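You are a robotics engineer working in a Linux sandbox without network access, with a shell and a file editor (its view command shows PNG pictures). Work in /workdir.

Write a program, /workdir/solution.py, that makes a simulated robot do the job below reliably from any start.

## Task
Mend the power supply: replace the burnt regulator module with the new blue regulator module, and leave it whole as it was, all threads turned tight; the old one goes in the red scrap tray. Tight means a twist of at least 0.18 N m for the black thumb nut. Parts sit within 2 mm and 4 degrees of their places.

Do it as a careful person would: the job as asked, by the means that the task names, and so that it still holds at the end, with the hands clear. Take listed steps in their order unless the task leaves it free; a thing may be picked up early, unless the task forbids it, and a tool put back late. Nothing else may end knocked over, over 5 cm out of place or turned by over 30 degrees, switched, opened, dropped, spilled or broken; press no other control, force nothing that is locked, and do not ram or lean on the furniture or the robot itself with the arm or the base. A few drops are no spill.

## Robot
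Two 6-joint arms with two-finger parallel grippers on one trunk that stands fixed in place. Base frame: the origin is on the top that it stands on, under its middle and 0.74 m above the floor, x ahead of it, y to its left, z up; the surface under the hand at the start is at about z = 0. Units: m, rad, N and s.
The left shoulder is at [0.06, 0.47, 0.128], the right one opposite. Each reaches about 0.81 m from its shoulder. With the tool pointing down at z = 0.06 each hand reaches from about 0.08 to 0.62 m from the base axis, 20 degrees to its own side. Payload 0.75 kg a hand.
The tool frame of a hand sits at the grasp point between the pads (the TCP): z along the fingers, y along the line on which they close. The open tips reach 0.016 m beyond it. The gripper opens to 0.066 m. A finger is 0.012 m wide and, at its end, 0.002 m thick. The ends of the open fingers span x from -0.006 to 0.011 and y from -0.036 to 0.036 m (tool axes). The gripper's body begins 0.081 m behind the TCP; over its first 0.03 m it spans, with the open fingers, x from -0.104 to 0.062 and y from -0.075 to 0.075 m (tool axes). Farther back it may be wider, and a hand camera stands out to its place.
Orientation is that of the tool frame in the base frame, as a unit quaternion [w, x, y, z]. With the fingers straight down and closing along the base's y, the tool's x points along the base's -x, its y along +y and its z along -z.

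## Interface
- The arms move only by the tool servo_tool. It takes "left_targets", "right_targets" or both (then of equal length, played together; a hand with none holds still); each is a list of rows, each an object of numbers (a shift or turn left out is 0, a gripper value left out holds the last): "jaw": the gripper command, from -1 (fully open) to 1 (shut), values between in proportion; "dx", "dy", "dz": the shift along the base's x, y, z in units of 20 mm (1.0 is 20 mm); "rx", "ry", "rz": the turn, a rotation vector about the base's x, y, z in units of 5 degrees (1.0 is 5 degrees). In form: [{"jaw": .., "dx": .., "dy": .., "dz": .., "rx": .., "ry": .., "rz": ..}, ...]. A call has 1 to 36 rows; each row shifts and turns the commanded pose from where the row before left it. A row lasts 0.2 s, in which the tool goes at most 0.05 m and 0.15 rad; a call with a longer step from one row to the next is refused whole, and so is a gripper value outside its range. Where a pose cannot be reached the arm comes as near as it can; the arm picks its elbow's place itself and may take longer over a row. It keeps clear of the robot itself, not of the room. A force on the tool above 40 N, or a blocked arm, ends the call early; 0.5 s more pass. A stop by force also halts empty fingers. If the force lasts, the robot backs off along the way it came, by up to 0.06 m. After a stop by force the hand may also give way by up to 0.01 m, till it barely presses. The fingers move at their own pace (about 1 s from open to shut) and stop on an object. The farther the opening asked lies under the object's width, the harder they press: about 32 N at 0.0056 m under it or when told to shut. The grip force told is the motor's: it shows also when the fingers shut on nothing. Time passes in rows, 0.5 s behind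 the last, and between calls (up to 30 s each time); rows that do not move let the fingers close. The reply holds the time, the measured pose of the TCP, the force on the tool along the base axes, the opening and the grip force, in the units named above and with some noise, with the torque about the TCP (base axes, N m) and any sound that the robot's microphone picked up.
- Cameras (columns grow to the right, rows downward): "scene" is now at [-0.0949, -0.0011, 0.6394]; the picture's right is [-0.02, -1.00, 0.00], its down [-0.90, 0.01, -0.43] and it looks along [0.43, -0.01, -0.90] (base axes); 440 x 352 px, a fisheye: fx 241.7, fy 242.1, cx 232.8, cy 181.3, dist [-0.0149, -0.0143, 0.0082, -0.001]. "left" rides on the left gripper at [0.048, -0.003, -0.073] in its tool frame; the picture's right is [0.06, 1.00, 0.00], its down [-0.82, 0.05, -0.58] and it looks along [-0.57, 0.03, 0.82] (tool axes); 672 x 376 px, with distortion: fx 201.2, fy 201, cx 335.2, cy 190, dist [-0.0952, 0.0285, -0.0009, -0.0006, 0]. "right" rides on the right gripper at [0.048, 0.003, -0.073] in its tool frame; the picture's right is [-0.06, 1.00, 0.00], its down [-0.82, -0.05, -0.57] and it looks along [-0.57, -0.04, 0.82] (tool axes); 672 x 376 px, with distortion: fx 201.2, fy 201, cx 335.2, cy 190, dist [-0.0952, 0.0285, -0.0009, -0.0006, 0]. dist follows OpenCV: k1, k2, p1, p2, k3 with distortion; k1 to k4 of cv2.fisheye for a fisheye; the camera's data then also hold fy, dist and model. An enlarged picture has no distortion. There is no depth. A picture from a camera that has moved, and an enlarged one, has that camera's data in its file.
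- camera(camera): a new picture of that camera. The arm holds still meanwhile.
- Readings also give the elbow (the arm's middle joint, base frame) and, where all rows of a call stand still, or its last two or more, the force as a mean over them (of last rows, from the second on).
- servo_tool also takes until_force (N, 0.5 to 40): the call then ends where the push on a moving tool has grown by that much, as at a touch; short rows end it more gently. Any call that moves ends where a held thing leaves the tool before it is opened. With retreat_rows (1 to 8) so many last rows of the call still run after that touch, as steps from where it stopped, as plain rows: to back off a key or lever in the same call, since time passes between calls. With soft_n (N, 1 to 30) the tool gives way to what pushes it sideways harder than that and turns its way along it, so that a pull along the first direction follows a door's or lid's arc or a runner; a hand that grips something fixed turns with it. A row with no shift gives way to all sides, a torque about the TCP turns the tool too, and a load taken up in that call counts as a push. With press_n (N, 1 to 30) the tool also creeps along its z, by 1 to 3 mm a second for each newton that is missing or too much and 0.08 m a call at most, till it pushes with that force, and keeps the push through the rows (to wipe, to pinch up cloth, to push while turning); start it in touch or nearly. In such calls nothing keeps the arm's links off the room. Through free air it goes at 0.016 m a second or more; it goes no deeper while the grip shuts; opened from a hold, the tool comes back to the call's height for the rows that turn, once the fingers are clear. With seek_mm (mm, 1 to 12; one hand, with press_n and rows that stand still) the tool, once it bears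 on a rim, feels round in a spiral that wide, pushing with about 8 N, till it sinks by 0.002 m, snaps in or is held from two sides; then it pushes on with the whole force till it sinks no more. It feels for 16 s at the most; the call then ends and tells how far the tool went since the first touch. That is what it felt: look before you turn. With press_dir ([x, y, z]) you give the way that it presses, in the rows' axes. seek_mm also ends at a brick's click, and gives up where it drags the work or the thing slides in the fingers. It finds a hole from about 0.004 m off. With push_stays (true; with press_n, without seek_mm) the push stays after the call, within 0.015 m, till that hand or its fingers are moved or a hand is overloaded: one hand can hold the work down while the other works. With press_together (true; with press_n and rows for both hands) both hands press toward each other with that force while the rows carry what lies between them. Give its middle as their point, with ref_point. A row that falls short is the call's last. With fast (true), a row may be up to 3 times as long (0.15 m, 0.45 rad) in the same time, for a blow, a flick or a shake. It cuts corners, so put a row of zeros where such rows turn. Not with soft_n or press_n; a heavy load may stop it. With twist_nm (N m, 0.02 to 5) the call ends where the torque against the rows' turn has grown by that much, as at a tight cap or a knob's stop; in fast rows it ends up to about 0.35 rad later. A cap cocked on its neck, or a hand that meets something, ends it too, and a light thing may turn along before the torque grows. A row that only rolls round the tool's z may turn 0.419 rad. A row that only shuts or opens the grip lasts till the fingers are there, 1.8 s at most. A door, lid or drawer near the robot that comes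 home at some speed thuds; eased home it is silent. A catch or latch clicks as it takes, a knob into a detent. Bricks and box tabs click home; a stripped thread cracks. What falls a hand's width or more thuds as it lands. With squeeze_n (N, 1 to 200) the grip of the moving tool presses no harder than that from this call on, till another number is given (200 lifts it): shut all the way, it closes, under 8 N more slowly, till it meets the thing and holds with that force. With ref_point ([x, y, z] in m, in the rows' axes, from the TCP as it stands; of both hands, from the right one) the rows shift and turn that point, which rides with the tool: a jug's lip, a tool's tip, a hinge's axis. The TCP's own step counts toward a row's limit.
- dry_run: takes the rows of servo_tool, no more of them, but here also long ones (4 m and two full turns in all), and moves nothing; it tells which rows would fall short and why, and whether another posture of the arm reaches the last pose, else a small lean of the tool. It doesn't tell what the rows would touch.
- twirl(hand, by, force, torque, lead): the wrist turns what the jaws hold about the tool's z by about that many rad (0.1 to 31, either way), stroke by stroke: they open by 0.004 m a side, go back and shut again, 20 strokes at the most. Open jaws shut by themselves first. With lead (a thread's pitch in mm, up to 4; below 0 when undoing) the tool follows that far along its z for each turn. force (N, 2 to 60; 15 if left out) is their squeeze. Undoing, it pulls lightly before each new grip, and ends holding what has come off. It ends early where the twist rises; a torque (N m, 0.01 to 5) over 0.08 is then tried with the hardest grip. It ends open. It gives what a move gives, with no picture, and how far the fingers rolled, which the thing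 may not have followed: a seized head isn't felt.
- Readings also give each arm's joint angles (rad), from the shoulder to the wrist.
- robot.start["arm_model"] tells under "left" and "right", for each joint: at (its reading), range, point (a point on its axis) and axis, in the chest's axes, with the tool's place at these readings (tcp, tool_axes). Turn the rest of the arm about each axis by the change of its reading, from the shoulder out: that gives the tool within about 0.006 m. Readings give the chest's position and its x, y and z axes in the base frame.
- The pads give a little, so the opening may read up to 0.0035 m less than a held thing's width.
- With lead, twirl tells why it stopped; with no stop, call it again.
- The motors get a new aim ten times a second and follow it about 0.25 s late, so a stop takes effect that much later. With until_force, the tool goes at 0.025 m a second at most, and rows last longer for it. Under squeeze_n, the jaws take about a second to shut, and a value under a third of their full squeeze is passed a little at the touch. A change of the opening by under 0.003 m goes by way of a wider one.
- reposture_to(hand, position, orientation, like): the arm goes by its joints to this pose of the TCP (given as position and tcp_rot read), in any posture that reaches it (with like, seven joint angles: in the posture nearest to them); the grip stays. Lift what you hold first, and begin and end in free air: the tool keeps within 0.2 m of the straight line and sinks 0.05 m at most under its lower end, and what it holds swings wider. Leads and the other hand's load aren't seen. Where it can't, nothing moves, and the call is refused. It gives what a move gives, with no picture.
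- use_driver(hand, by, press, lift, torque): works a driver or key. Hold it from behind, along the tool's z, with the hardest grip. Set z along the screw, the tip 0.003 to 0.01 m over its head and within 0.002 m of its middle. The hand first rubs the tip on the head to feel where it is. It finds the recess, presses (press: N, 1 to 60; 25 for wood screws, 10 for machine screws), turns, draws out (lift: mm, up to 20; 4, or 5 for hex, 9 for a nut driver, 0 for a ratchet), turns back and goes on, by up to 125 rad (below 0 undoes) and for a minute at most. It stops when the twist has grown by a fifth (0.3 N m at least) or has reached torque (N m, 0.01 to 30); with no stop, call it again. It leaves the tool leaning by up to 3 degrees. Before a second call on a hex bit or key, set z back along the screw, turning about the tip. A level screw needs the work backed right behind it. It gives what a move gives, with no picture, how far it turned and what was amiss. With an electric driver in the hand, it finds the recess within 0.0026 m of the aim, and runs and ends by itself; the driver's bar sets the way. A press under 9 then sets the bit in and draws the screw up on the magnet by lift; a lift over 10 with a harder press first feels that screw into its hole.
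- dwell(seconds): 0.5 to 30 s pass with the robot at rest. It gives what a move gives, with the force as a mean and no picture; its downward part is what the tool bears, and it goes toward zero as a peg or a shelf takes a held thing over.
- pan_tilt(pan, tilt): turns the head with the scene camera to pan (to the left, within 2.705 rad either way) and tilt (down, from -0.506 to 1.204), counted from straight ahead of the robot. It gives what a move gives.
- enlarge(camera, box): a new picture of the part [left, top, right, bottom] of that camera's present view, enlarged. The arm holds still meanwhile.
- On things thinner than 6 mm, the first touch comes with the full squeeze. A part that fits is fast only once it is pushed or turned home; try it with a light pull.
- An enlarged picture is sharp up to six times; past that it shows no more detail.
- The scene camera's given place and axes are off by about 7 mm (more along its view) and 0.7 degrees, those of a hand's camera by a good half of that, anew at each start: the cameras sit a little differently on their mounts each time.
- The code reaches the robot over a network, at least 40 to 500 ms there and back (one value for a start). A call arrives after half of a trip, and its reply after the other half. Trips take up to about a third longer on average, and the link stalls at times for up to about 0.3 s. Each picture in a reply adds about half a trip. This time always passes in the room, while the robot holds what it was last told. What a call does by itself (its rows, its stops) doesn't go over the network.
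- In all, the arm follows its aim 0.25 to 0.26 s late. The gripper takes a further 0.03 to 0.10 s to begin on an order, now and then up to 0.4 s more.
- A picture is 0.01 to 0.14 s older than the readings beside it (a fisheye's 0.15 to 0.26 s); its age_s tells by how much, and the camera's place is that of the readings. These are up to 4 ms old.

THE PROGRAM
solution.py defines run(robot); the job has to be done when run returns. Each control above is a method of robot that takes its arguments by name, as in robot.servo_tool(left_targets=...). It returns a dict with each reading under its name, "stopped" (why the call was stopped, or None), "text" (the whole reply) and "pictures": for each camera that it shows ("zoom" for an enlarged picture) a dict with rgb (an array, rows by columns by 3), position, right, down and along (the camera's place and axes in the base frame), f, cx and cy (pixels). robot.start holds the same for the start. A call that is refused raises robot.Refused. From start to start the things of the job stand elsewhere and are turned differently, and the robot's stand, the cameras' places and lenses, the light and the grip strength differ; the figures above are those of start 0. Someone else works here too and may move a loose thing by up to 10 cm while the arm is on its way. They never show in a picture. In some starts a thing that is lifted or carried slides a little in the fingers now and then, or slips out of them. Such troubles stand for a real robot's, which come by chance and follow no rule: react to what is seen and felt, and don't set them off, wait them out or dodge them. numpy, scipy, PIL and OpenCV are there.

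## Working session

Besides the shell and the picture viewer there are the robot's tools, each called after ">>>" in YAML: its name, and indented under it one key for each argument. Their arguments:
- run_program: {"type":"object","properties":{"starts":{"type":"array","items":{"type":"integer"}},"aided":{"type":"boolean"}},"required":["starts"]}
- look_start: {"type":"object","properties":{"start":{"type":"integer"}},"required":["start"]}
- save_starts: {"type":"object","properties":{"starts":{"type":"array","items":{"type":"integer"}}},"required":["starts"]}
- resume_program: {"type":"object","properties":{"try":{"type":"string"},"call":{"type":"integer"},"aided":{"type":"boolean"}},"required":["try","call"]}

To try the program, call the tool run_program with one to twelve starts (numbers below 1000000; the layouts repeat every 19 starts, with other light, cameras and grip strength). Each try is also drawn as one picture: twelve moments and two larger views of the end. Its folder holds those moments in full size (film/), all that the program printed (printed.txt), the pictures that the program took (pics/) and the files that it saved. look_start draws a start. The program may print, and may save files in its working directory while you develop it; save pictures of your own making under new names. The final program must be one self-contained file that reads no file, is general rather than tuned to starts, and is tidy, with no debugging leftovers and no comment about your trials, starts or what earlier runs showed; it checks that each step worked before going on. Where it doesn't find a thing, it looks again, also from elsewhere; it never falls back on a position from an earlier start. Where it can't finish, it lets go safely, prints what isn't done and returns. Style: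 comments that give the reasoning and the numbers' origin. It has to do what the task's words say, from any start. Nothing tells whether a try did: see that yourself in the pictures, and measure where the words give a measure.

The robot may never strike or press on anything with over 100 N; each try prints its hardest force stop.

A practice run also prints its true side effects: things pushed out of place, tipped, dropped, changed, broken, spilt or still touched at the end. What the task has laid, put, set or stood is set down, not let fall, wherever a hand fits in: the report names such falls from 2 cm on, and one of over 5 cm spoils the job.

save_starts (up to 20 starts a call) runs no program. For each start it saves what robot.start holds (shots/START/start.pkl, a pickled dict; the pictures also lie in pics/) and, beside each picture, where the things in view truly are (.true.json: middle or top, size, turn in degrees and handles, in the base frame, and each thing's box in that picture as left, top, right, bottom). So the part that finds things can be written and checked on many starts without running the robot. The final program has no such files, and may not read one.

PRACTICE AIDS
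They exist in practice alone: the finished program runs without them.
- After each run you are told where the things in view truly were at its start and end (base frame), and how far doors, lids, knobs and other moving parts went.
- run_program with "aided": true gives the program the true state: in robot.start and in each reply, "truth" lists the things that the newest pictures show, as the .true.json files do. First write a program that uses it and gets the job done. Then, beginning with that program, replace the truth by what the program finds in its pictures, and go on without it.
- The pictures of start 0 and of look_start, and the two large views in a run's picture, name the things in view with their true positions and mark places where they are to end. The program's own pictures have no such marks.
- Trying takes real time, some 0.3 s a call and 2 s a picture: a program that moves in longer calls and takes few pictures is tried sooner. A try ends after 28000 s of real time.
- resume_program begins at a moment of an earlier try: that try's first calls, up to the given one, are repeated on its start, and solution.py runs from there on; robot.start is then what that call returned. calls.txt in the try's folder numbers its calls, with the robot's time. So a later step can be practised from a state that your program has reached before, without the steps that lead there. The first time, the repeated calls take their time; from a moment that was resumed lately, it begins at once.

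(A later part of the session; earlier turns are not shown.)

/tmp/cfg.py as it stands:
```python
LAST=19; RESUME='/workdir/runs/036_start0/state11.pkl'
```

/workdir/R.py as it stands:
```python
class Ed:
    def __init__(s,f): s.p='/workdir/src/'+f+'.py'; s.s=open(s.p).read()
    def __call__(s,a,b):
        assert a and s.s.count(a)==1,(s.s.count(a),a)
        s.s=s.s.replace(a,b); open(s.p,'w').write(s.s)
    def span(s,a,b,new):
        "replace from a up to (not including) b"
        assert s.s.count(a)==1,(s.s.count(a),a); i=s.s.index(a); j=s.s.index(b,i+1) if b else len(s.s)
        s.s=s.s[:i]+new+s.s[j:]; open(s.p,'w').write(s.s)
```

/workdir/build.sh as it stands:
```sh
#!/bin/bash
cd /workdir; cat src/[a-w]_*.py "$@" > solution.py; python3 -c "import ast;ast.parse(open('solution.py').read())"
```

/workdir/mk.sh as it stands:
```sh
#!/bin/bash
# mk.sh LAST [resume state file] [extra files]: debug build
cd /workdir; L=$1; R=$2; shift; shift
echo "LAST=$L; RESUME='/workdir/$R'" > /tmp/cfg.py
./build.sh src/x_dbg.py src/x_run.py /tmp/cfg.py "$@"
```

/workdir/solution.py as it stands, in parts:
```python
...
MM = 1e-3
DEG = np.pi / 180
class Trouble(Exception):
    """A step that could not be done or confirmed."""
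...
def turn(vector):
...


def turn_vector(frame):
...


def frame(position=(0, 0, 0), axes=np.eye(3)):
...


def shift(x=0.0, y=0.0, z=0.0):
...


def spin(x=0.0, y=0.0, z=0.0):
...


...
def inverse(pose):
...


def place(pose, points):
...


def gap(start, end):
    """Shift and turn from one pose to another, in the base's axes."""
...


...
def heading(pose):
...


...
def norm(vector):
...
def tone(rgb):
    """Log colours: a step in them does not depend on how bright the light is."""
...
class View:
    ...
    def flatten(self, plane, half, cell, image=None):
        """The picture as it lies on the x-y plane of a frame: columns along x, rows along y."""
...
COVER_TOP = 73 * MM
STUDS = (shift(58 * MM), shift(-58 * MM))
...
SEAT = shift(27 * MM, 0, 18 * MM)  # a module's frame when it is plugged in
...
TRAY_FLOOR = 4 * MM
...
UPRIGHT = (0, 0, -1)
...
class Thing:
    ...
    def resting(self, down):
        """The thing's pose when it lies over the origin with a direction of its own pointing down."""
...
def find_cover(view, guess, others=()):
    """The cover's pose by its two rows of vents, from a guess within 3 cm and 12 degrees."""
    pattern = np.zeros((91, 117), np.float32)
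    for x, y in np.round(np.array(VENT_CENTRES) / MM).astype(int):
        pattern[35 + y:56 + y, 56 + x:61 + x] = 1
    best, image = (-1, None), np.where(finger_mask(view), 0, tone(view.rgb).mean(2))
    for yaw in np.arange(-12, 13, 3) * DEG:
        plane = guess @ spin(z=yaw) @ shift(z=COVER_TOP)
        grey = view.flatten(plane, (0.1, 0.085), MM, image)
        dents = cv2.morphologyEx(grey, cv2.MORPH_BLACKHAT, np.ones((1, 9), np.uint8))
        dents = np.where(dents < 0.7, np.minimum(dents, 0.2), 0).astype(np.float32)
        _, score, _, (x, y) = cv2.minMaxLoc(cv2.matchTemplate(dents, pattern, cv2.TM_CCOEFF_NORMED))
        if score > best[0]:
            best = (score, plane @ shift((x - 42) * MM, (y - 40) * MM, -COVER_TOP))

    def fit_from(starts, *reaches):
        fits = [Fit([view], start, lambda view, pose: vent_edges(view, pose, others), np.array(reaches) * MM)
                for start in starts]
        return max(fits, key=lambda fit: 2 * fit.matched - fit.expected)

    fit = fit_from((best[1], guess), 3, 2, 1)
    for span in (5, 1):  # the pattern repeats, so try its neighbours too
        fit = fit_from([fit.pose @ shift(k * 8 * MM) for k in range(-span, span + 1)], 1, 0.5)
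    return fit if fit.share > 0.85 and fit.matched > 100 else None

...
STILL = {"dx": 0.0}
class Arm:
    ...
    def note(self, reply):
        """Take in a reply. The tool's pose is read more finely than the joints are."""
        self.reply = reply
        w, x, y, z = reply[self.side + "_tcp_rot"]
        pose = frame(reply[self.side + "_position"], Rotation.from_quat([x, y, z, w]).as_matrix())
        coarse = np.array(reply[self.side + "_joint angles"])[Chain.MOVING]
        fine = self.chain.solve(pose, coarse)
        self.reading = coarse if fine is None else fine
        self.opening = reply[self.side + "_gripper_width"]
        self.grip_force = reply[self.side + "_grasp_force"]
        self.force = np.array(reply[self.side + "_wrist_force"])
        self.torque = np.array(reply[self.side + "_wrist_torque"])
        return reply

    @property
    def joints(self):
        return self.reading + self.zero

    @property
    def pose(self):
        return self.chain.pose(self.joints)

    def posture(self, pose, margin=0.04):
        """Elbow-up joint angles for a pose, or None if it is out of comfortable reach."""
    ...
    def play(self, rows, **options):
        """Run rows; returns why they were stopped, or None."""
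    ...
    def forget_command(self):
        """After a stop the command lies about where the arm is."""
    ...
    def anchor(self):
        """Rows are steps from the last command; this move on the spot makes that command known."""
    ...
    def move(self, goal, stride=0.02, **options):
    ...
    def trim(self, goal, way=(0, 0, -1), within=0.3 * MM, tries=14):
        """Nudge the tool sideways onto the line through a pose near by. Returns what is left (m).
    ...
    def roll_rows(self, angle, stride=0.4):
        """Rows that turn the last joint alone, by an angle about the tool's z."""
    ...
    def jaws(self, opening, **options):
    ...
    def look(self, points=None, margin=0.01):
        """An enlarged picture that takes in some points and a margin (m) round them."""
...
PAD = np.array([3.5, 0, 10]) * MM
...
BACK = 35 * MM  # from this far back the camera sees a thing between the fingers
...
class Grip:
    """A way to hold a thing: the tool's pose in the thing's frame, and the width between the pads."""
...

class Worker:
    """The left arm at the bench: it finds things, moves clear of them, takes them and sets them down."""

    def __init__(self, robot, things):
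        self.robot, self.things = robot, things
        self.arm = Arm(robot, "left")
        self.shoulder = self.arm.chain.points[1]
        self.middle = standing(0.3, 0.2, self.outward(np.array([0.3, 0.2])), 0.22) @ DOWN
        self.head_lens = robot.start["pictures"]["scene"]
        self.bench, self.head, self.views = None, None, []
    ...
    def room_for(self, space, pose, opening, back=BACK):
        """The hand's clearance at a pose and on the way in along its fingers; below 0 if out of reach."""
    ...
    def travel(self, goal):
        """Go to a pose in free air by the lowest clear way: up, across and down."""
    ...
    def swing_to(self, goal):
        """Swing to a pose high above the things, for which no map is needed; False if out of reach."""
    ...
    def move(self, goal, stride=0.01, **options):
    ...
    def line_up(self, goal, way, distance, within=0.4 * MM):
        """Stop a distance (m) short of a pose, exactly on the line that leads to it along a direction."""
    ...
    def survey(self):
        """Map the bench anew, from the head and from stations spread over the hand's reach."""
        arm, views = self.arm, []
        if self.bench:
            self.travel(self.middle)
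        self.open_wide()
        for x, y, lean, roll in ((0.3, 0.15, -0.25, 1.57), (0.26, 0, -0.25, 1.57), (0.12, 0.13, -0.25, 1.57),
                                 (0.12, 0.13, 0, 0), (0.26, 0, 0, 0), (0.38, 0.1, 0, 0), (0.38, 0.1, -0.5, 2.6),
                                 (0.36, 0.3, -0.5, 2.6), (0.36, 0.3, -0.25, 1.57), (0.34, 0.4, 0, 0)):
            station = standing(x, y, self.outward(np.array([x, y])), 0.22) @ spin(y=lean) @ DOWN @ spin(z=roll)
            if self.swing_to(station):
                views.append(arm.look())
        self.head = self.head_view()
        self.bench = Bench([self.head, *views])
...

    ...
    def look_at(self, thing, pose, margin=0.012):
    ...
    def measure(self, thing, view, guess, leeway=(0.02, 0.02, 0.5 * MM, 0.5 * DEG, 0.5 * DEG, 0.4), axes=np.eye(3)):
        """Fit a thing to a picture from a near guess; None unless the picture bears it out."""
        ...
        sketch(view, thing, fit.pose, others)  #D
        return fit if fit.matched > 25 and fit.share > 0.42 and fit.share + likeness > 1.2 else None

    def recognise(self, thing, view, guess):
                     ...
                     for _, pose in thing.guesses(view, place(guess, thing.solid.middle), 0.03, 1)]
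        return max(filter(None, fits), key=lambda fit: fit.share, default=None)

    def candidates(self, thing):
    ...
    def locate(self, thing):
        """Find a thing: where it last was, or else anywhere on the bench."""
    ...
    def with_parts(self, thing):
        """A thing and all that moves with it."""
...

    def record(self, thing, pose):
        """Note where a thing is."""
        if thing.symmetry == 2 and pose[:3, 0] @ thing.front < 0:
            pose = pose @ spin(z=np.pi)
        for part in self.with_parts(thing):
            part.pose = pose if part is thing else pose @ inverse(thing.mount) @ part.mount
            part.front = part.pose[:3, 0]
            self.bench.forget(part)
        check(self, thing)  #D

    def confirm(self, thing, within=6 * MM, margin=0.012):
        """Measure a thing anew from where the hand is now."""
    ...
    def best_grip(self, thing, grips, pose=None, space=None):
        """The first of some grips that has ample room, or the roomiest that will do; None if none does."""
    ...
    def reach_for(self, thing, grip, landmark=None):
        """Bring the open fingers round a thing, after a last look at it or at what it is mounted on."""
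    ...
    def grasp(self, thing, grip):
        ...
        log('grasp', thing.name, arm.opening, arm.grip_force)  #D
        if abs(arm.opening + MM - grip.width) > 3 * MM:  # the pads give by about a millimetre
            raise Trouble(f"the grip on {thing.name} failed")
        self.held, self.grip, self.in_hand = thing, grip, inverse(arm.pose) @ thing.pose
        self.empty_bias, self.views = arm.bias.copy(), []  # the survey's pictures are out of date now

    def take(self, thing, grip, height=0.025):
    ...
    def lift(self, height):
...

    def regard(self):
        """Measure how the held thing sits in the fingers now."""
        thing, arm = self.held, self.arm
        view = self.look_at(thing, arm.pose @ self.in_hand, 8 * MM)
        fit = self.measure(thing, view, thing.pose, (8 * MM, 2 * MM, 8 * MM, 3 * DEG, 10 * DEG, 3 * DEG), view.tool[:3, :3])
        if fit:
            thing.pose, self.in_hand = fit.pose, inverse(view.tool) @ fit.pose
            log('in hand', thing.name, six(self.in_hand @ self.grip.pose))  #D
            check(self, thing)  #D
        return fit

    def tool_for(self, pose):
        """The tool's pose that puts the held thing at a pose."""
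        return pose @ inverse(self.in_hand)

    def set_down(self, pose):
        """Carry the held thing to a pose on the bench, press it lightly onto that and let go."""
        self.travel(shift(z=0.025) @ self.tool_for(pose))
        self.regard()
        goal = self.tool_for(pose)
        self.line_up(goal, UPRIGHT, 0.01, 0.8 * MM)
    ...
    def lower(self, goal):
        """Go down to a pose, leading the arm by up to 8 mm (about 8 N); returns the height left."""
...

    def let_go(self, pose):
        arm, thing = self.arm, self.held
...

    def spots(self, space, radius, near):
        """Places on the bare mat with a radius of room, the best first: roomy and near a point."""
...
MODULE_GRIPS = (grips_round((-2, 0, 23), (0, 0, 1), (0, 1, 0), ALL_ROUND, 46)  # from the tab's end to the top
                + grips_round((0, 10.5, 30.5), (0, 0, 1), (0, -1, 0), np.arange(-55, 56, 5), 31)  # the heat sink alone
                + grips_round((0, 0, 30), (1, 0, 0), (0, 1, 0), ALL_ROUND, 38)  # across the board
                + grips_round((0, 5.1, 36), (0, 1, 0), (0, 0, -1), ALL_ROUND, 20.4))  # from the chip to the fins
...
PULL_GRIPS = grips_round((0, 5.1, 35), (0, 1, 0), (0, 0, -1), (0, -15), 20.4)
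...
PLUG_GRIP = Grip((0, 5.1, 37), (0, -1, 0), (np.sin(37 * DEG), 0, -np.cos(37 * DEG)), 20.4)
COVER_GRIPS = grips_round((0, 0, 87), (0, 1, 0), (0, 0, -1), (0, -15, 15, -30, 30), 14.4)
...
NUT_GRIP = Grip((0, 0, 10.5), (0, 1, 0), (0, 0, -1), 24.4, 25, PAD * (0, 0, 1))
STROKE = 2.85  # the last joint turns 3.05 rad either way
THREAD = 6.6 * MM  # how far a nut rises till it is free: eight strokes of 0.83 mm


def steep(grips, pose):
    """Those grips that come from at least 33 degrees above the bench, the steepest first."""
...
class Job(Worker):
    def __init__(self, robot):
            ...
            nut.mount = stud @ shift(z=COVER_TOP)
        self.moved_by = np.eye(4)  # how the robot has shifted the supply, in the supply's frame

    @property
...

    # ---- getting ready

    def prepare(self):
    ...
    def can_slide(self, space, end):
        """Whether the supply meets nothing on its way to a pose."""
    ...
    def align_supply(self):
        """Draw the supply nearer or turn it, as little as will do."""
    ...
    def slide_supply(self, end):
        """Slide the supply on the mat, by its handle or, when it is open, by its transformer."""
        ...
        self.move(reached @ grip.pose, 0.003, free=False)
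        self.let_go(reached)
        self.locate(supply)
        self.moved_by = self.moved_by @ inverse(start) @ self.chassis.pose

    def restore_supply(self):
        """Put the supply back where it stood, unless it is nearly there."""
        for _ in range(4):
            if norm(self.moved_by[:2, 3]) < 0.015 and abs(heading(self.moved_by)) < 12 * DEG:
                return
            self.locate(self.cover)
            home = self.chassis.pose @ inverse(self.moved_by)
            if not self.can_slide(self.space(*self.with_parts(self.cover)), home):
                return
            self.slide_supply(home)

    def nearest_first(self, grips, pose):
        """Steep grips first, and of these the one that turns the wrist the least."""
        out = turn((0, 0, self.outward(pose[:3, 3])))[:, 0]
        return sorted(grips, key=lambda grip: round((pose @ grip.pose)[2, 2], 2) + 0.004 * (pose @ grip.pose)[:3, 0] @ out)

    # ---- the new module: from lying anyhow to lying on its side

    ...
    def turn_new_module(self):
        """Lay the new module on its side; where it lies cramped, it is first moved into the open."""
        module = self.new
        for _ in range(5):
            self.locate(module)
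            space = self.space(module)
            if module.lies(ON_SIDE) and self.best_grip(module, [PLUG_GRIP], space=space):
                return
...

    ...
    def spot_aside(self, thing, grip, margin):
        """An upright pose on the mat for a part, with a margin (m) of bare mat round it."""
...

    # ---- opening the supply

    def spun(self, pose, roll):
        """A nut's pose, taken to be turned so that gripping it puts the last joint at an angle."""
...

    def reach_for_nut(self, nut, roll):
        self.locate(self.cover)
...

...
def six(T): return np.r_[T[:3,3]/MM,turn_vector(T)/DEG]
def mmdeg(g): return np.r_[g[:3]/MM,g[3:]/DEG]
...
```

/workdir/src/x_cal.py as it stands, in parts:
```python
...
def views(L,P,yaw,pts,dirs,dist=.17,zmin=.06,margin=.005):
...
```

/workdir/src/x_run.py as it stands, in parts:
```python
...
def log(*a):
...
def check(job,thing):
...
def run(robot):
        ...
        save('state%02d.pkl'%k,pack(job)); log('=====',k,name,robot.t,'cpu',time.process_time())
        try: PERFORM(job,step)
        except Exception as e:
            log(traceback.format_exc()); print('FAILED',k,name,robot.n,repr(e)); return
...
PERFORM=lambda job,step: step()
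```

```bash
cd /workdir
python3 - <<'E'
from R import Ed
r=Ed('f_hand')
r('''        return fit if fit.matched > 25 and fit.share > 0.42 and fit.share + likeness > 1.2 else None
''','''        fit.score = fit.share + likeness
        # True fits score 1.4 and more; other things taken for this one stay under 1.2.
        return fit if fit.matched > 25 and fit.share > 0.42 and fit.score > 1.2 else None
''')
r('''        return max(filter(None, fits), key=lambda fit: fit.share, default=None)
''','''        return best_of(fits)
''')
r('''class Worker:
''','''def best_of(fits):
    return max(filter(None, fits), key=lambda fit: fit.score, default=None)


class Worker:
''')
r('''        if abs(arm.opening + MM - grip.width) > 3 * MM:  # the pads give by about a millimetre
''','''        if abs(arm.opening + MM - grip.width) > 3 * MM:  # the pads give by about a millimetre
            arm.jaws(grip.opening)
''')
r.span('    def regard(self):','    def tool_for','''    def regard(self):
        """Measure how the held thing sits in the fingers now; it may have slid or swung between the pads."""
        thing, arm = self.held, self.arm
        view = self.look_at(thing, arm.pose @ self.in_hand, 8 * MM)

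        def fit_from(x, z, swing):
            slide = shift(*PAD) @ shift(x * MM, 0, z * MM) @ spin(y=swing * DEG) @ shift(*-PAD)
            return self.measure(thing, view, view.tool @ slide @ self.in_hand,
                                (8 * MM, 2 * MM, 8 * MM, 3 * DEG, 10 * DEG, 3 * DEG), view.tool[:3, :3])

        fit = fit_from(0, 0, 0)
        if not fit or fit.share < 0.7 or norm(gap(thing.pose, fit.pose)[:3]) > 2.5 * MM:
            fit = best_of([fit] + [fit_from(*start) for start in itertools.product((0, -5, 5), (0, 6), (0, -12, 12))])
        if fit:
            thing.pose, self.in_hand = fit.pose, inverse(view.tool) @ fit.pose
            log('in hand', thing.name, six(self.in_hand @ self.grip.pose))  #D
            check(self, thing)  #D
        return fit

''')
r('''    def let_go(self, pose):''','''    def insert(self, pose, height, push):
        """Put the held part into a close fit from a height (m) above, trying round about if it catches.

        push(goal) lowers the tool and tells whether the part went in.
        """
        for x, y in ((0, 0), (0, 0), (0, 1.2), (0, -1.2), (1.5, 0), (-1.5, 0)):
            self.move(shift(z=height) @ self.tool_for(pose), 0.006)
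            slide = self.regard() and self.in_hand @ self.grip.pose
            if slide is None or norm(place(slide, PAD) - PAD) > 7 * MM or norm(turn_vector(slide)) > 12 * DEG:
                raise Trouble(f"{self.held.name} sits badly in the fingers")
            goal = self.tool_for(pose @ shift(x * MM, y * MM))
            self.line_up(goal, UPRIGHT, height, 0.25 * MM)
            log('hover', mmdeg(gap(goal, self.arm.pose)))  #D
            if push(goal):
                return
            self.move(shift(z=height) @ self.arm.pose, 0.003, free=False)
        raise Trouble(f"{self.held.name} does not go into its place")

    def let_go(self, pose):''')
r('''        """Survey""" ''' if 0 else '''            if self.swing_to(station):
                views.append(arm.look())''','''            if self.swing_to(shift(z=0.05 * bool(self.held)) @ station):
                views.append(arm.look())''')
r=Ed('c_parts')
r('''    return fit if fit.share > 0.85 and fit.matched > 100 else None''','''    fit.score = 2 * fit.share
    return fit if fit.share > 0.85 and fit.matched > 100 else None''')
r=Ed('d_arm')
r('''        self.torque = np.array(reply[self.side + "_wrist_torque"])
''','''        self.twist = -np.array(reply[self.side + "_wrist_torque"]) @ pose[:3, 2]  # against a roll about z
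        self.torque = np.array(reply[self.side + "_wrist_torque"])  #D
        self.snapped = "snap" in reply["text"]
''')
r('''    @property
    def roll_sign(self):''','''    def roll_to(self, angle, stride=0.4, **options):
        """Turn the last joint to an angle about the tool's z; returns why it was stopped, or None."""
        return self.play(self.roll_rows(angle - self.command[5] * self.roll_sign, stride), **options)

    @property
    def roll_sign(self):''')

r=Ed('g_job')
r('''STROKE = 2.85''','''# To take a twist it must lie on the middle of the pads, or they roll off it.
WRENCH_GRIP = Grip((0, 0, 10.5), (0, 1, 0), (0, 0, -1), 24.4)
STROKE = 2.85''')
r('''THREAD = 6.6 * MM  # how far a nut rises till it is free: eight strokes of 0.83 mm
''','''THREAD = 6 * MM  # how far a nut rises till it is free: about seven strokes
TIGHT = 0.3  # N m: well over the 0.18 asked for, and well under the 0.5 at which the fingers slip
''')
r('''        self.moved_by = np.eye(4)  # how the robot has shifted the supply, in the supply's frame
''','''        self.home = self.seen = None  # where the supply is to end, and where it was last seen
''')
r('''    # ---- getting ready
''','''    def record(self, thing, pose):
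        """A jump of the supply is someone else's doing, so it is not to be undone."""
        super().record(thing, pose)
        if thing.mount is not None:
            now = self.chassis.pose
            if self.home is None or norm(gap(self.seen, now)[:2]) > 0.025:
                self.home = now if self.home is None else now @ inverse(self.seen) @ self.home
            self.seen = now

    # ---- getting ready
''')
r('''        self.let_go(reached)
        self.locate(supply)
        self.moved_by = self.moved_by @ inverse(start) @ self.chassis.pose
''','''        self.seen = reached
        self.let_go(reached)
''')
r.span('    def restore_supply','    def nearest_first','''    def restore_supply(self):
        """Put the supply back where it stood, unless it is nearly there."""
        for _ in range(4):
            self.locate(self.cover)
            now = self.chassis.pose
            home = self.home if self.home[:3, 0] @ now[:3, 0] > 0 else self.home @ spin(z=np.pi)
            left = gap(now, home)
            log('from home', mmdeg(left))  #D
            if norm(left[:2]) < 0.02 and abs(left[5]) < 15 * DEG:
                return
            if not self.can_slide(self.space(*self.with_parts(self.cover)), home):
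                break
            self.slide_supply(home)
        if norm(left[:2]) > 0.045 or abs(left[5]) > 27 * DEG:
            raise Trouble("the supply does not go back to its place")

''')
r.span('    def reach_for_nut',None,'''    def reach_for_nut(self, nut, roll, grip):
        self.locate(self.cover)
        nut.mount = inverse(self.cover.pose) @ self.spun(nut.pose, roll)
        self.record(self.cover, self.cover.pose)
        self.reach_for(nut, grip, self.cover)

    def regrip_nut(self, nut, roll, grip=NUT_GRIP):
        """Open the fingers round a nut on its stud, roll them to an angle and centre them on it anew.

        Returns how high the nut stands over the cover.
        """
        arm, self.held = self.arm, None
        arm.jaws(grip.opening - 3 * MM)
        if not arm.anchored:
            arm.anchor()
        arm.roll_to(roll)
        view = self.look_at(nut, nut.pose, 8 * MM)
        leeway = (0.01, 0.01, 0.005, 0.005, 0.005, 0.001)
        fit = self.measure(nut, view, nut.pose, leeway) or best_of(
            self.measure(nut, view, shift(x, y) @ nut.pose, leeway) for x, y in itertools.product((-5 * MM, 0, 5 * MM), repeat=2))
        if not fit:
            raise Trouble("a thumb nut is not where it was")
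        nut.pose, nut.mount[2, 3] = self.spun(fit.pose, roll), (inverse(self.cover.pose) @ fit.pose)[2, 3]
        log('nut', nut.mount[2, 3] / MM - 73, mmdeg(gap(nut.pose @ grip.pose, arm.pose)))  #D
        # The soft arm wanders by 2 mm as it rolls, which does no harm.
        if norm(gap(nut.pose @ grip.pose, arm.pose)[:3]) > 2.5 * MM:
            arm.trim(nut.pose @ grip.pose, (0, 0, 0), 1.5 * MM, 1)
            log('    trimmed', mmdeg(gap(nut.pose @ grip.pose, arm.pose)))  #D
        return nut.mount[2, 3] - COVER_TOP

    def undo_nut(self, nut):
        arm, cover = self.arm, self.cover
        if nut.mount is not None:
            self.reach_for_nut(nut, 1.0, WRENCH_GRIP)
            self.grasp(nut, WRENCH_GRIP)
            arm.roll_to(0.2, 0.1)
            for stroke in range(14):
                rise = self.regrip_nut(nut, STROKE)
                self.grasp(nut, NUT_GRIP)
                arm.roll_to(-STROKE)
                if stroke >= 8 and rise > THREAD / 2:
                    break
            self.move(shift(z=0.025) @ arm.pose, 0.005, free=False)
            fit = self.measure(cover, self.look_at(cover, cover.pose), cover.pose)
            if not fit or norm(gap(cover.pose, fit.pose)[3:5]) > 2.5 * DEG:  # it has lifted the supply's end
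                raise Trouble("a thumb nut is still on its stud")
            nut.mount = None
            self.record(cover, fit.pose)
        if self.held:
            self.lay_aside()
        self.locate(nut)

    def lift_cover(self):
        cover, chassis = self.cover, self.chassis
        if cover.mount is not None:
            self.locate(cover)
            grip = self.best_grip(cover, self.nearest_first(COVER_GRIPS, cover.pose), space=self.space(*self.with_parts(cover)))
            if not grip:
                raise Trouble("the cover's handle is out of reach")
            self.spot_aside(cover, grip, 0.02)
            self.take(cover, grip, 0.03)
            self.move(shift(z=0.07) @ self.arm.pose)
        if self.held:
            self.lay_aside()
        self.locate(cover)
        # The cover looks alike from both ends; only the open chassis tells which end has the socket.
        front = chassis.front
        self.locate(chassis)
        if chassis.front @ front < 0:
            cover.pose, cover.front = cover.pose @ spin(z=np.pi), -cover.front

    # ---- changing the modules

    def scrap_old_module(self):
        old, arm = self.old, self.arm
        if not self.held:
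            self.locate(self.tray)
            if old.mount is not None:
                self.locate(self.chassis)
                grip = self.best_grip(old, self.nearest_first(PULL_GRIPS, old.pose), space=self.space(old, self.chassis))
            elif self.scrapped():
                return
            else:
                self.locate(old)
                grip = self.best_grip(old, steep(MODULE_GRIPS, old.pose))
            if not grip:
                raise Trouble("the burnt module is out of reach")
            self.reach_for(old, grip, self.chassis if old.mount is not None else old)
            self.grasp(old, grip)
            start = arm.pose
            self.move(shift(z=0.03) @ start, 0.002, free=False)  # the socket lets go at about 8 N
            if gap(start, arm.pose)[2] < 0.015:
                raise Trouble("the burnt module sticks in its socket")
            self.lift(0.02)
        else:
            self.locate(self.tray)
        self.regard()
        pose = self.resting_pose([self.tray.pose @ shift(z=TRAY_FLOOR)])
        self.travel(shift(z=0.04) @ self.tool_for(pose))
        before = self.tray.pose
        self.confirm(self.tray, 0.01)
        self.set_down(self.tray.pose @ inverse(before) @ pose)
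        old.pose = None  # it settles as it likes
        if not self.scrapped():
            raise Trouble("the burnt module does not lie in the tray")

    def scrapped(self):
        """Whether something as dark and as large as the burnt module lies within the red tray."""
        self.locate(self.tray)
        view = self.look_at(self.tray, self.tray.pose)
        flat = tone(view.flatten(self.tray.pose @ shift(z=0.02), (0.045, 0.037), MM))
        redness = flat[..., 0] - flat[..., 1]
        other = cv2.morphologyEx((redness < 0.4 * np.percentile(redness, 75)).astype(np.uint8), cv2.MORPH_OPEN, np.ones((7, 7), np.uint8))
        log('in tray', other.sum(), np.percentile(redness, [5, 25, 75]), [a.mean() - c for a, c in zip(np.nonzero(other), (37, 45))])  #D
        return 400 < other.sum() < 3000  # square millimetres; the module's faces have 700 to 1750

    def plug_new_module(self):
        new, arm, chassis = self.new, self.arm, self.chassis
        if self.held:
            self.locate(chassis)
        elif new.mount is not None:
            self.locate(chassis)
            self.reach_for(new, PLUG_GRIP, chassis)
            self.grasp(new, PLUG_GRIP)
            self.lift(0.03)
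        else:
            self.align_supply()
            self.turn_new_module()
            self.take(new, PLUG_GRIP)
        self.regard()
        for height in (0.035, 0.015):
            (self.travel if height > 0.02 else self.move)(self.tool_for(chassis.pose @ shift(z=height) @ SEAT))
            self.regard()
            self.confirm(chassis, margin=0)

        def push(goal):
            for lead in np.arange(-6, 22, 3) * MM:  # the contacts snap home at about 12 N
                self.move(shift(z=-lead) @ goal, 0.002, free=False)
                log('plug', round(lead / MM), mmdeg(gap(goal, arm.pose)), arm.force)  #D
                height = gap(goal, arm.pose)[2]
                if arm.snapped or lead > 6 * MM and height > 6 * MM:  # or it stands on the socket's rim
                    break
            return arm.snapped or height < MM

        self.insert(chassis.pose @ SEAT, 0.013, push)
        self.move(shift(z=-3 * MM) @ arm.pose, 0.003, free=False)  # ease the push before the fingers open
        new.mount = SEAT
        self.let_go(chassis.pose @ SEAT)
        self.confirm(chassis, 0.01, 0)
        view = self.look_at(new, new.pose)
        fit = best_of(self.measure(new, view, shift(z=up) @ new.pose, (3 * MM, 3 * MM, 5 * MM, DEG, DEG, DEG)) for up in (0, 5 * MM))
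        log('seated', fit and six(inverse(new.pose) @ fit.pose))  #D
        if not fit or gap(new.pose, fit.pose)[2] > 2.5 * MM:
            raise Trouble("the new module is not home in its socket")

    # ---- closing the supply

    def put_cover_on(self):
        cover, chassis = self.cover, self.chassis
        if cover.mount is None:
            if not self.held:
                self.locate(chassis)
                self.locate(cover)
                space = self.space(cover, *self.with_parts(chassis))
                grip = self.best_grip(cover, [
                    grip for grip in self.nearest_first(COVER_GRIPS, chassis.pose)
                    if min(self.room_for(space, shift(z=up) @ chassis.pose @ grip.pose, grip.opening, 0) for up in (0, 0.09)) > 0.01
                ], space=space)
                if not grip:
                    raise Trouble("the cover's handle is out of reach")
                self.take(cover, grip, 0.04)
            self.regard()
            self.locate(chassis)  # from beside it: the cover hides what lies below
            self.travel(shift(z=0.09) @ self.tool_for(chassis.pose))
            self.regard()
            # On the studs' tips it would stand 14 mm high, on one of them 7 mm.
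            self.insert(chassis.pose, 0.022, lambda goal: self.lower(goal) < 3.5 * MM)
            cover.mount = np.eye(4)
            self.let_go(chassis.pose)
        self.locate(cover)
        log('cover on', six(cover.pose))  #D
        if abs(cover.pose[2, 3]) > 3.5 * MM or cover.pose[2, 2] < np.cos(2.5 * DEG):
            cover.mount = None
            raise Trouble("the cover does not sit on the chassis")

    def start_nut(self, nut, stud):
        """Put a nut over its stud and give it a first turn."""
        cover = self.cover
        if self.held:
            self.locate(cover)
        else:
            self.locate(nut)
            space = self.space(nut)
            nut.pose = max((self.spun(nut.pose, roll) for roll in (0, -0.8, 0.8, -1.6, 1.6)),
                           key=lambda pose: min(self.room_for(space, pose @ NUT_GRIP.pose, NUT_GRIP.opening), 0.0085))
            self.take(nut, NUT_GRIP)
        self.regard()

        def seat():
            return self.spun(cover.pose @ stud @ shift(z=COVER_TOP + THREAD - MM), 0.15 - STROKE)

        self.travel(shift(z=0.025) @ self.tool_for(seat()))
        self.confirm(cover)
        # On the stud's tip it would stand 5 mm higher.
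        self.insert(seat(), 0.011, lambda goal: self.lower(goal) < 2.5 * MM)
        nut.pose = seat()
        nut.mount = inverse(cover.pose) @ nut.pose
        self.arm.roll_to(STROKE, 0.16, twist_nm=0.1)

    def fasten_nut(self, nut, stud):
        if nut.mount is None:
            self.start_nut(nut, stud)
        else:
            self.reach_for_nut(nut, 0, NUT_GRIP)
        for _ in range(14):
            rise = self.regrip_nut(nut, -STROKE)
            self.grasp(nut, NUT_GRIP)
            # A stop by twist swings the wrist back a little, so it only tells that the nut is down.
            if self.arm.roll_to(STROKE, 0.16, twist_nm=0.1) and rise < THREAD / 2 and self.tighten(nut):
                self.locate(self.cover)
                return
        self.let_go(nut.pose)
        self.undo_nut(nut)
        raise Trouble("a thumb nut does not run down its stud")

    def tighten(self, nut):
        """Turn a nut in small steps till the twist, less the wrist's own friction, is enough."""
        arm = self.arm

        def step():
            arm.play(arm.roll_rows(0.05) + [STILL] * 2)
            log('twist', arm.twist, arm.opening)  #D
            return arm.twist

        self.regrip_nut(nut, -0.8, WRENCH_GRIP)
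        friction = np.median([step() for _ in range(5)])
        self.grasp(nut, WRENCH_GRIP)
        # The twist grows by 0.04 N m a step, so two readings in a row rule out noise.
        twists = [step()]
        while len(twists) < 30:
            twists.append(step())
            if np.mean(twists[-2:]) - friction > TIGHT - 0.02:
                print(f"a thumb nut is tightened to {twists[-1] - friction:.2f} N m")
                self.held = None
                arm.jaws(WRENCH_GRIP.opening)
                self.move(shift(z=BACK) @ arm.pose, 0.006)
                return True
        return False

    # ---- the order of work, and what to do when a step fails

    def steps(self):
        (far, near), (far_stud, near_stud) = self.nuts, STUDS
        return [("get ready", self.prepare),
                ("bring the supply within reach", self.align_supply),
                ("turn the new module on its side", self.turn_new_module),
                ("undo the first nut", lambda: self.undo_nut(far)),
                ("undo the second nut", lambda: self.undo_nut(near)),
                ("lift the cover off", self.lift_cover),
                ("put the burnt module in the scrap tray", self.scrap_old_module),
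                ("plug the new module in", self.plug_new_module),
                ("put the cover on", self.put_cover_on),
                ("fasten the first nut", lambda: self.fasten_nut(far, far_stud)),
                ("fasten the second nut", lambda: self.fasten_nut(near, near_stud)),
                ("put the supply back in its place", self.restore_supply),
                ("take the hand clear", lambda: self.travel(self.middle))]

    def recover(self, keep_hold):
        """Get the hand free after a trouble. A loose part may stay in it for another try."""
        arm, thing = self.arm, self.held
        if not arm.anchored:
            arm.anchor()
        if thing and thing.mount is not None:
            pose = frame(self.chassis.pose[:3, 3], turn((0, 0, heading(self.chassis.pose)))) @ thing.mount
            self.move(shift(z=min(0, self.tool_for(pose)[2, 3] - arm.pose[2, 3])) @ arm.pose, 0.003, free=False)
            self.let_go(pose)
        elif thing and not keep_hold:
            self.lay_aside()

    def perform(self, step):
        """Do a step, trying it up to six times; returns whether it was done."""
        for attempt in range(7):
            try:
                if attempt:
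                    self.recover(keep_hold=attempt % 2 == 1)
                if attempt < 6:
                    step()
                    return True
            except (Trouble, self.robot.Refused) as trouble:
                print(f"trouble: {trouble}")
                log('TROUBLE', trouble, traceback.format_exc().count('File'), [l.strip()[-30:] for l in traceback.format_exc().split('\\n') if 'File' in l][1:])  #D
                if not isinstance(trouble, Trouble):
                    self.arm.forget_command()
        return False


def run(robot):
    job = Job(robot)
    steps = job.steps()
    for done, (_, step) in enumerate(steps):
        if not job.perform(step):
            job.perform(steps[-1][1])
            print("Not done: " + "; ".join(name for name, _ in steps[done:-1]))
            return
    print("The power supply is mended.")
''')
r('''    # ---- opening the supply
''','''    def resting_pose(self, floors):
        """The best way to put the held module down on one of some floors: as low as the hand's slant allows."""
        module, space, found = self.held, self.space(), []
        along, closing = (inverse(self.in_hand)[:3, k] for k in (2, 1))
        for floor, lean, yaw in itertools.product(floors, (0, 25, -25, 45, -45), np.arange(8) * np.pi / 4):
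            pose = floor @ spin(z=yaw) @ module.resting(turn(closing * lean * DEG) @ along)
            tool = self.tool_for(pose)
            room = self.room_for(space, tool, self.grip.opening)
            if room > 0.004:
                strain = norm(self.arm.posture(tool) - self.arm.posture(self.middle))
                height = place(pose, module.solid.middle)[2] + 0.1 * abs(lean) * MM * (abs(along[2]) < 0.9)
                found.append((min(room, 0.011) - 0.0005 * strain - 0.5 * height + 0.00005 * abs(lean), pose))
        if not found:
            raise Trouble(f"there is no room to put {module.name} down")
        return max(found, key=lambda pair: pair[0])[1]

    def lay_aside(self):
        """Set what the hand holds down on the mat."""
        thing = self.held
        self.regard()
        if thing is self.cover:
            pose = self.spot_aside(thing, self.grip, 0.02)
        elif thing in self.nuts:
            pose = self.spun(self.spot_aside(thing, NUT_GRIP, 0.035), 0)
        else:
            pose = self.resting_pose([frame(spot) for spot in self.spots(self.space(), 0.06, thing.pose[:3, 3])[:20:5]])
        self.set_down(pose)

    # ---- opening the supply
''')
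r('''        module = self.new
        for _ in range(5):
''','''        module = self.new
        if self.held:
            self.lay_aside()
        for _ in range(5):
''')
r=Ed('x_run')
r('''        try: PERFORM(job,step)
''','''        try:
            if not job.perform(step): raise Trouble('gave up')
''')
E
sed -i 's/^def run(robot):\n    job/XX/' src/x_run.py; ./mk.sh 19 none; grep -c . solution.py
```

```text
1778
```

>>> run_program:
  starts: [1,2]
  aided: true

```text
start 1: the program ran to its end; ended at 520 s after 316 calls; force stops 0; side effects: none; picture: runs/039_start1/film.png
truly, at the start (base frame, m): power supply chassis middle [0.377, 0.088, 0.042], turned -28.0 degrees; power supply cover middle [0.377, 0.088, 0.053], turned -28.0 degrees; blue regulator module middle [0.22, 0.002, 0.01], turned -169.0 degrees; black thumb nut middle [0.325, 0.115, 0.079], turned -28.0 degrees; black thumb nut middle [0.428, 0.061, 0.079], turned -28.0 degrees; red scrap tray top [0.408, 0.271, 0.004], turned 64.0 degrees; serial card middle [0.298, -0.127, 0.044], turned -90.0 degrees; video card middle [0.266, -0.127, 0.044], turned -90.0 degrees; processor card middle [0.33, -0.127, 0.044], turned -90.0 degrees; memory card middle [0.234, -0.127, 0.044], turned -90.0 degrees; sound card middle [0.362, -0.127, 0.044], turned -90.0 degrees; program card middle [0.394, -0.127, 0.044], turned -90.0 degrees; pink card holder middle [0.315, -0.127, 0.018], turned -90.0 degrees; spacer sleeve middle [0.452, -0.078, 0.046], turned 90.0 degrees; pink module holder middle [0.285, 0.265, 0.011], turned -90.0 degrees; spacer sleeve middle [0.452, -0.124, 0.046], turned 90.0 degrees
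truly, at the end (base frame, m): power supply chassis middle [0.377, 0.09, 0.042], turned -26.0 degrees; power supply cover middle [0.377, 0.09, 0.053], turned -26.0 degrees; blue regulator module middle [0.154, 0.099, 0.018], turned 40.0 degrees; black thumb nut middle [0.325, 0.116, 0.079], turned -26.0 degrees; black thumb nut middle [0.411, 0.033, 0.08], turned -71.0 degrees; red scrap tray top [0.408, 0.271, 0.004], turned 64.0 degrees; spacer sleeve middle [0.452, -0.078, 0.046], turned 90.0 degrees; spacer sleeve middle [0.452, -0.124, 0.046], turned 90.0 degrees; program card middle [0.394, -0.127, 0.044], turned -90.0 degrees; sound card middle [0.362, -0.127, 0.044], turned -90.0 degrees; processor card middle [0.33, -0.127, 0.044], turned -90.0 degrees; pink peg holder middle [0.452, -0.128, 0.013], turned -90.0 degrees; red scrap tray middle [0.408, 0.271, 0.014], turned -116.0 degrees; serial card middle [0.298, -0.127, 0.044], turned -90.0 degrees; pink card holder middle [0.315, -0.127, 0.018], turned -90.0 degrees; green blade fuse middle [0.452, -0.172, 0.024], turned -90.0 degrees
trouble: a thumb nut is not where it was
trouble: the grip on a thumb nut failed
trouble: the grip on a thumb nut failed
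trouble: the grip on a thumb nut failed
trouble: the grip on a thumb nut failed
trouble: the grip on a thumb nut failed
FAILED 3 undo the first nut 316 Trouble('gave up')

start 2: the program ran to its end; ended at 582 s after 376 calls; force stops 0; side effects: none; picture: runs/039_start2/film.png
truly, at the start (base frame, m): power supply chassis middle [0.298, 0.164, 0.042], turned -100.0 degrees; power supply cover middle [0.298, 0.164, 0.053], turned -100.0 degrees; blue regulator module middle [0.184, 0.231, 0.01], turned 20.0 degrees; black thumb nut middle [0.308, 0.221, 0.079], turned -100.0 degrees; black thumb nut middle [0.288, 0.107, 0.079], turned -100.0 degrees; red scrap tray top [0.279, 0.355, 0.004], turned 77.0 degrees; holding bar middle [0.24, -0.323, 0.018], turned -90.0 degrees; pink bar rest middle [0.24, -0.323, 0.007], turned -90.0 degrees; computer leaflet middle [0.514, -0.198, 0.133], turned -90.0 degrees; red scrap tray middle [0.279, 0.355, 0.014], turned -103.0 degrees; pink module holder middle [0.185, 0.365, 0.011], turned -90.0 degrees; power supply leaflet middle [0.529, 0.312, 0.133], turned -75.0 degrees; green blade fuse middle [0.352, -0.072, 0.024], turned -90.0 degrees
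truly, at the end (base frame, m): power supply chassis middle [0.297, 0.165, 0.042], turned -99.0 degrees; power supply cover middle [0.297, 0.165, 0.053], turned -99.0 degrees; blue regulator module middle [0.012, 0.138, 0.018], turned 22.0 degrees; black thumb nut middle [0.376, 0.292, 0.007], turned -139.0 degrees; black thumb nut middle [0.152, 0.115, 0.007], turned 166.0 degrees; red scrap tray top [0.279, 0.355, 0.004], turned 77.0 degrees; spacer sleeve middle [0.352, 0.022, 0.046], turned 90.0 degrees; program card middle [0.294, -0.027, 0.044], turned -90.0 degrees; sound card middle [0.262, -0.027, 0.044], turned -90.0 degrees; processor card middle [0.23, -0.027, 0.044], turned -90.0 degrees; spacer sleeve middle [0.352, -0.024, 0.046], turned 90.0 degrees; holding bar middle [0.24, -0.323, 0.018], turned -90.0 degrees; serial card middle [0.198, -0.027, 0.044], turned -90.0 degrees; red scrap tray middle [0.279, 0.355, 0.014], turned -103.0 degrees; video card middle [0.166, -0.027, 0.044], turned -90.0 degrees; pink bar rest middle [0.24, -0.323, 0.007], turned -90.0 degrees
trouble: the new module slipped out of the fingers
looking for the new module again
trouble: there is no room to lay the cover aside
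trouble: there is no room to lay the cover aside
trouble: there is no room to lay the cover aside
trouble: there is no room to lay the cover aside
trouble: there is no room to lay the cover aside
trouble: there is no room to lay the cover aside
FAILED 5 lift the cover off 376 Trouble('gave up')
```

```bash
cd /workdir && ./L 039_start1 | grep -n "=====\|TROUBLE" ; ./L 039_start1 | awk '/===== 3/{p=1} p' | grep -v travel | head -70 | cut -c1-170
```

```text
1:[0] ===== 0 get ready 0 cpu 0.3793
23:[76] ===== 1 bring the supply within reach 134.8 cpu 15.8567
27:[79] ===== 2 turn the new module on its side 140.0 cpu 16.2548
82:[139] ===== 3 undo the first nut 242.2 cpu 20.2943
133:[227] TROUBLE a thumb nut is not where it was 4 ['on.py", line 1949, in <lambda>', 'on.py", line 1730, in undo_nut', '.py", line 1714, in regrip_nut']
144:[243] TROUBLE the grip on a thumb nut failed 4 ['on.py", line 1949, in <lambda>', 'on.py", line 1727, in undo_nut', 'ution.py", line 1281, in grasp']
154:[262] TROUBLE the grip on a thumb nut failed 4 ['on.py", line 1949, in <lambda>', 'on.py", line 1727, in undo_nut', 'ution.py", line 1281, in grasp']
164:[279] TROUBLE the grip on a thumb nut failed 4 ['on.py", line 1949, in <lambda>', 'on.py", line 1727, in undo_nut', 'ution.py", line 1281, in grasp']
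174:[292] TROUBLE the grip on a thumb nut failed 4 ['on.py", line 1949, in <lambda>', 'on.py", line 1727, in undo_nut', 'ution.py", line 1281, in grasp']
184:[316] TROUBLE the grip on a thumb nut failed 4 ['on.py", line 1949, in <lambda>', 'on.py", line 1727, in undo_nut', 'ution.py", line 1281, in grasp']
[139] ===== 3 undo the first nut 242.2 cpu 20.2943
[142] fit cover (312, 312, [-0.05, -0.12, -0.22, -0.24, 0.15, 0.02]))
[142] truth the cover [364.21 88.3 52.46] off [-12.79 0.3 -0.54] yaw -28.0
[142] truth the cover [364.21 88.3 52.46] off [-12.79 0.3 -0.54] yaw -28.0
[146] fit cover (243, 243, [ 0.06, -0.77, 0.15, 0.04, 0.12, -0.02]))
[146] truth the cover [364.38 87.49 52.61] off [-12.62 -0.51 -0.39] yaw -28.0
[157] at [ 0.2 -0.46 -2.68 0.46 0.43 0.28]
[158] at [ 0. -0.06 -2.48 0.46 0.43 0.28]
[159] at [-0.3 0.24 -2.16 0.55 0.5 0.28]
[161] grasp a thumb nut 0.0238 33.4
[166] fit a thumb nut 99 0.82 0.78 [-0.67 -0.49 -0.02 -0.01 0. -0. ]
[166] nut -0.0209 [-0.54 -1.81 -2.57 0.74 0.92 0.47]
[167] trimmed [-0.19 0.16 1.44 0.99 0.7 0.15]
[169] grasp a thumb nut 0.0239 22.8
[174] fit a thumb nut 110 0.91 0.8 [-0.3 0.51 -0.11 0.01 -0.01 0. ]
[174] nut -0.1267 [ 1.94 -2.58 4.6 0.51 0.31 0.52]
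[175] trimmed [-0.2 0.35 -2.33 1.02 0.81 0.02]
[177] grasp a thumb nut 0.0225 23.4
[182] fit a thumb nut 117 0.94 0.8 [-0.36 1.56 0.36 0. -0.01 0. ]
[182] nut 0.2306 [-0.1 -0.97 -1.7 1.33 1.06 0.46]
[184] grasp a thumb nut 0.0236 21.8
[189] fit a thumb nut 112 0.88 0.79 [ 0. -0.15 1.09 -0.01 -0.01 0. ]
[189] nut 1.322 [ 0.66 -2.03 -4.18 1.12 0.84 0.53]
[190] trimmed [-0.74 -0.36 -1.5 1.22 1.11 0.09]
[192] grasp a thumb nut 0.0238 22.4
[197] fit a thumb nut 105 0.88 0.8 [ 0.41 1.52 1.01 -0.01 -0.01 -0. ]
[197] nut 2.3303 [-0.45 -2.01 -1.64 1.41 1.21 0.17]
[198] trimmed [-1.46 -0.39 -0.21 1.54 1.38 -0.05]
[200] grasp a thumb nut 0.0233 22.7
[205] fit a thumb nut 110 0.91 0.82 [ 0.12 0.16 0.81 -0.01 -0. -0. ]
[205] nut 3.1411 [ 0.25 -1.78 -0.53 1.4 1. 0.29]
[207] grasp a thumb nut 0.0237 22.5
[212] fit a thumb nut 104 0.85 0.82 [-0.09 -0.16 0.9 0. 0. 0. ]
[212] nut 4.0404 [ 0.51 -1.91 -1.35 1.32 1.03 0.28]
[214] grasp a thumb nut 0.0238 22.3
[219] fit a thumb nut 104 0.83 0.83 [-0.33 0.16 0.56 -0. -0.01 0. ]
[219] nut 4.6057 [ 0.44 -1.24 -2.56 1.44 1.13 0.19]
[220] trimmed [-0.57 0.34 -0.69 1.61 1.24 0.08]
[222] grasp a thumb nut 0.0237 22.6
[227] fit a thumb nut 7 0.06 0.38 [-3.05 -1.12 0.57 0. -0. 0. ]
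[227] fit a thumb nut 9 0.09 0.34 [ 2.56 -3.75 2.06 0. -0.02 -0. ]
[227] fit a thumb nut 13 0.11 0.35 [ 0.16 -3.55 1.41 -0.01 -0. -0. ]
[227] fit a thumb nut 12 0.1 0.35 [-2.04 0.17 1.19 0.01 -0.01 0. ]
[227] fit a thumb nut 14 0.14 0.37 [-3.49 -1.88 -1.4 0.01 -0.01 0. ]
[227] fit a thumb nut 7 0.06 0.38 [-3.05 -1.12 0.57 0. -0. 0. ]
[227] fit a thumb nut 15 0.15 0.31 [ 1.84 2.26 -1.25 -0.01 0.02 -0. ]
[227] fit a thumb nut 18 0.15 0.4 [-0.08 1.2 -1.05 -0. 0. 0. ]
[227] fit a thumb nut 18 0.16 0.38 [ 1.1 -1.84 0.75 0. -0. 0. ]
[227] fit a thumb nut 13 0.14 0.32 [ 2.53 0.71 2.43 -0.05 0.02 -0. ]
[227] TROUBLE a thumb nut is not where it was 4 ['on.py", line 1949, in <lambda>', 'on.py", line 1730, in undo_nut', '.py", line 1714, in regrip_nut']
[231] fit cover (303, 312, [-0.15, 2.67, 0.44, 0.11, -0.17, 1.35]))
[231] truth the cover [364.08 90.05 53.04] off [-11.92 0.05 0.04] yaw -26.0
[231] truth the cover [364.08 90.05 53.04] off [-11.92 0.05 0.04] yaw -26.0
[235] fit cover (249, 254, [-0.24, -0.35, -0.69, -0.15, 0.22, 0.01]))
[235] truth the cover [364.05 89.85 52.35] off [-11.95 -0.15 -0.65] yaw -26.0
[239] at [ 1.09 -0.4 2.17 -0.17 -0.11 0.17]
[240] at [ 1.09 -0.5 0.97 -0.17 -0.11 0.17]
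[242] grasp a thumb nut 0.005 33.0
[243] TROUBLE the grip on a thumb nut failed 4 ['on.py", line 1949, in <lambda>', 'on.py", line 1727, in undo_nut', 'ution.py", line 1281, in grasp']
[247] fit cover (302, 312, [-0.4 , 0.59, 0.64, 0.05, 0.27, -0.02]))
[247] truth the cover [363.9 90.39 53. ] off [-13.1 0.39 -0. ] yaw -26.0
[247] truth the cover [363.9 90.39 53. ] off [-13.1 0.39 -0. ] yaw -26.0
[251] fit cover (244, 247, [ 0.15, -0.56, -0.48, -0.01, -0.18, 0.06]))
[251] truth the cover [363.89 89.84 52.52] off [-13.11 -0.16 -0.48] yaw -26.0
[259] at [ 0.08 -1.62 -0.98 -0.15 0.09 0.1 ]
[261] grasp a thumb nut 0.0052 33.9
[262] TROUBLE the grip on a thumb nut failed 4 ['on.py", line 1949, in <lambda>', 'on.py", line 1727, in undo_nut', 'ution.py", line 1281, in grasp']
[266] fit cover (305, 312, [ 0.12, 0.6 , 0.48, -0.01, 0.15, -0.06]))
[266] truth the cover [364.14 90.45 52.99] off [-12.86 0.45 -0.01] yaw -26.0
[266] truth the cover [364.14 90.45 52.99] off [-12.86 0.45 -0.01] yaw -26.0
```

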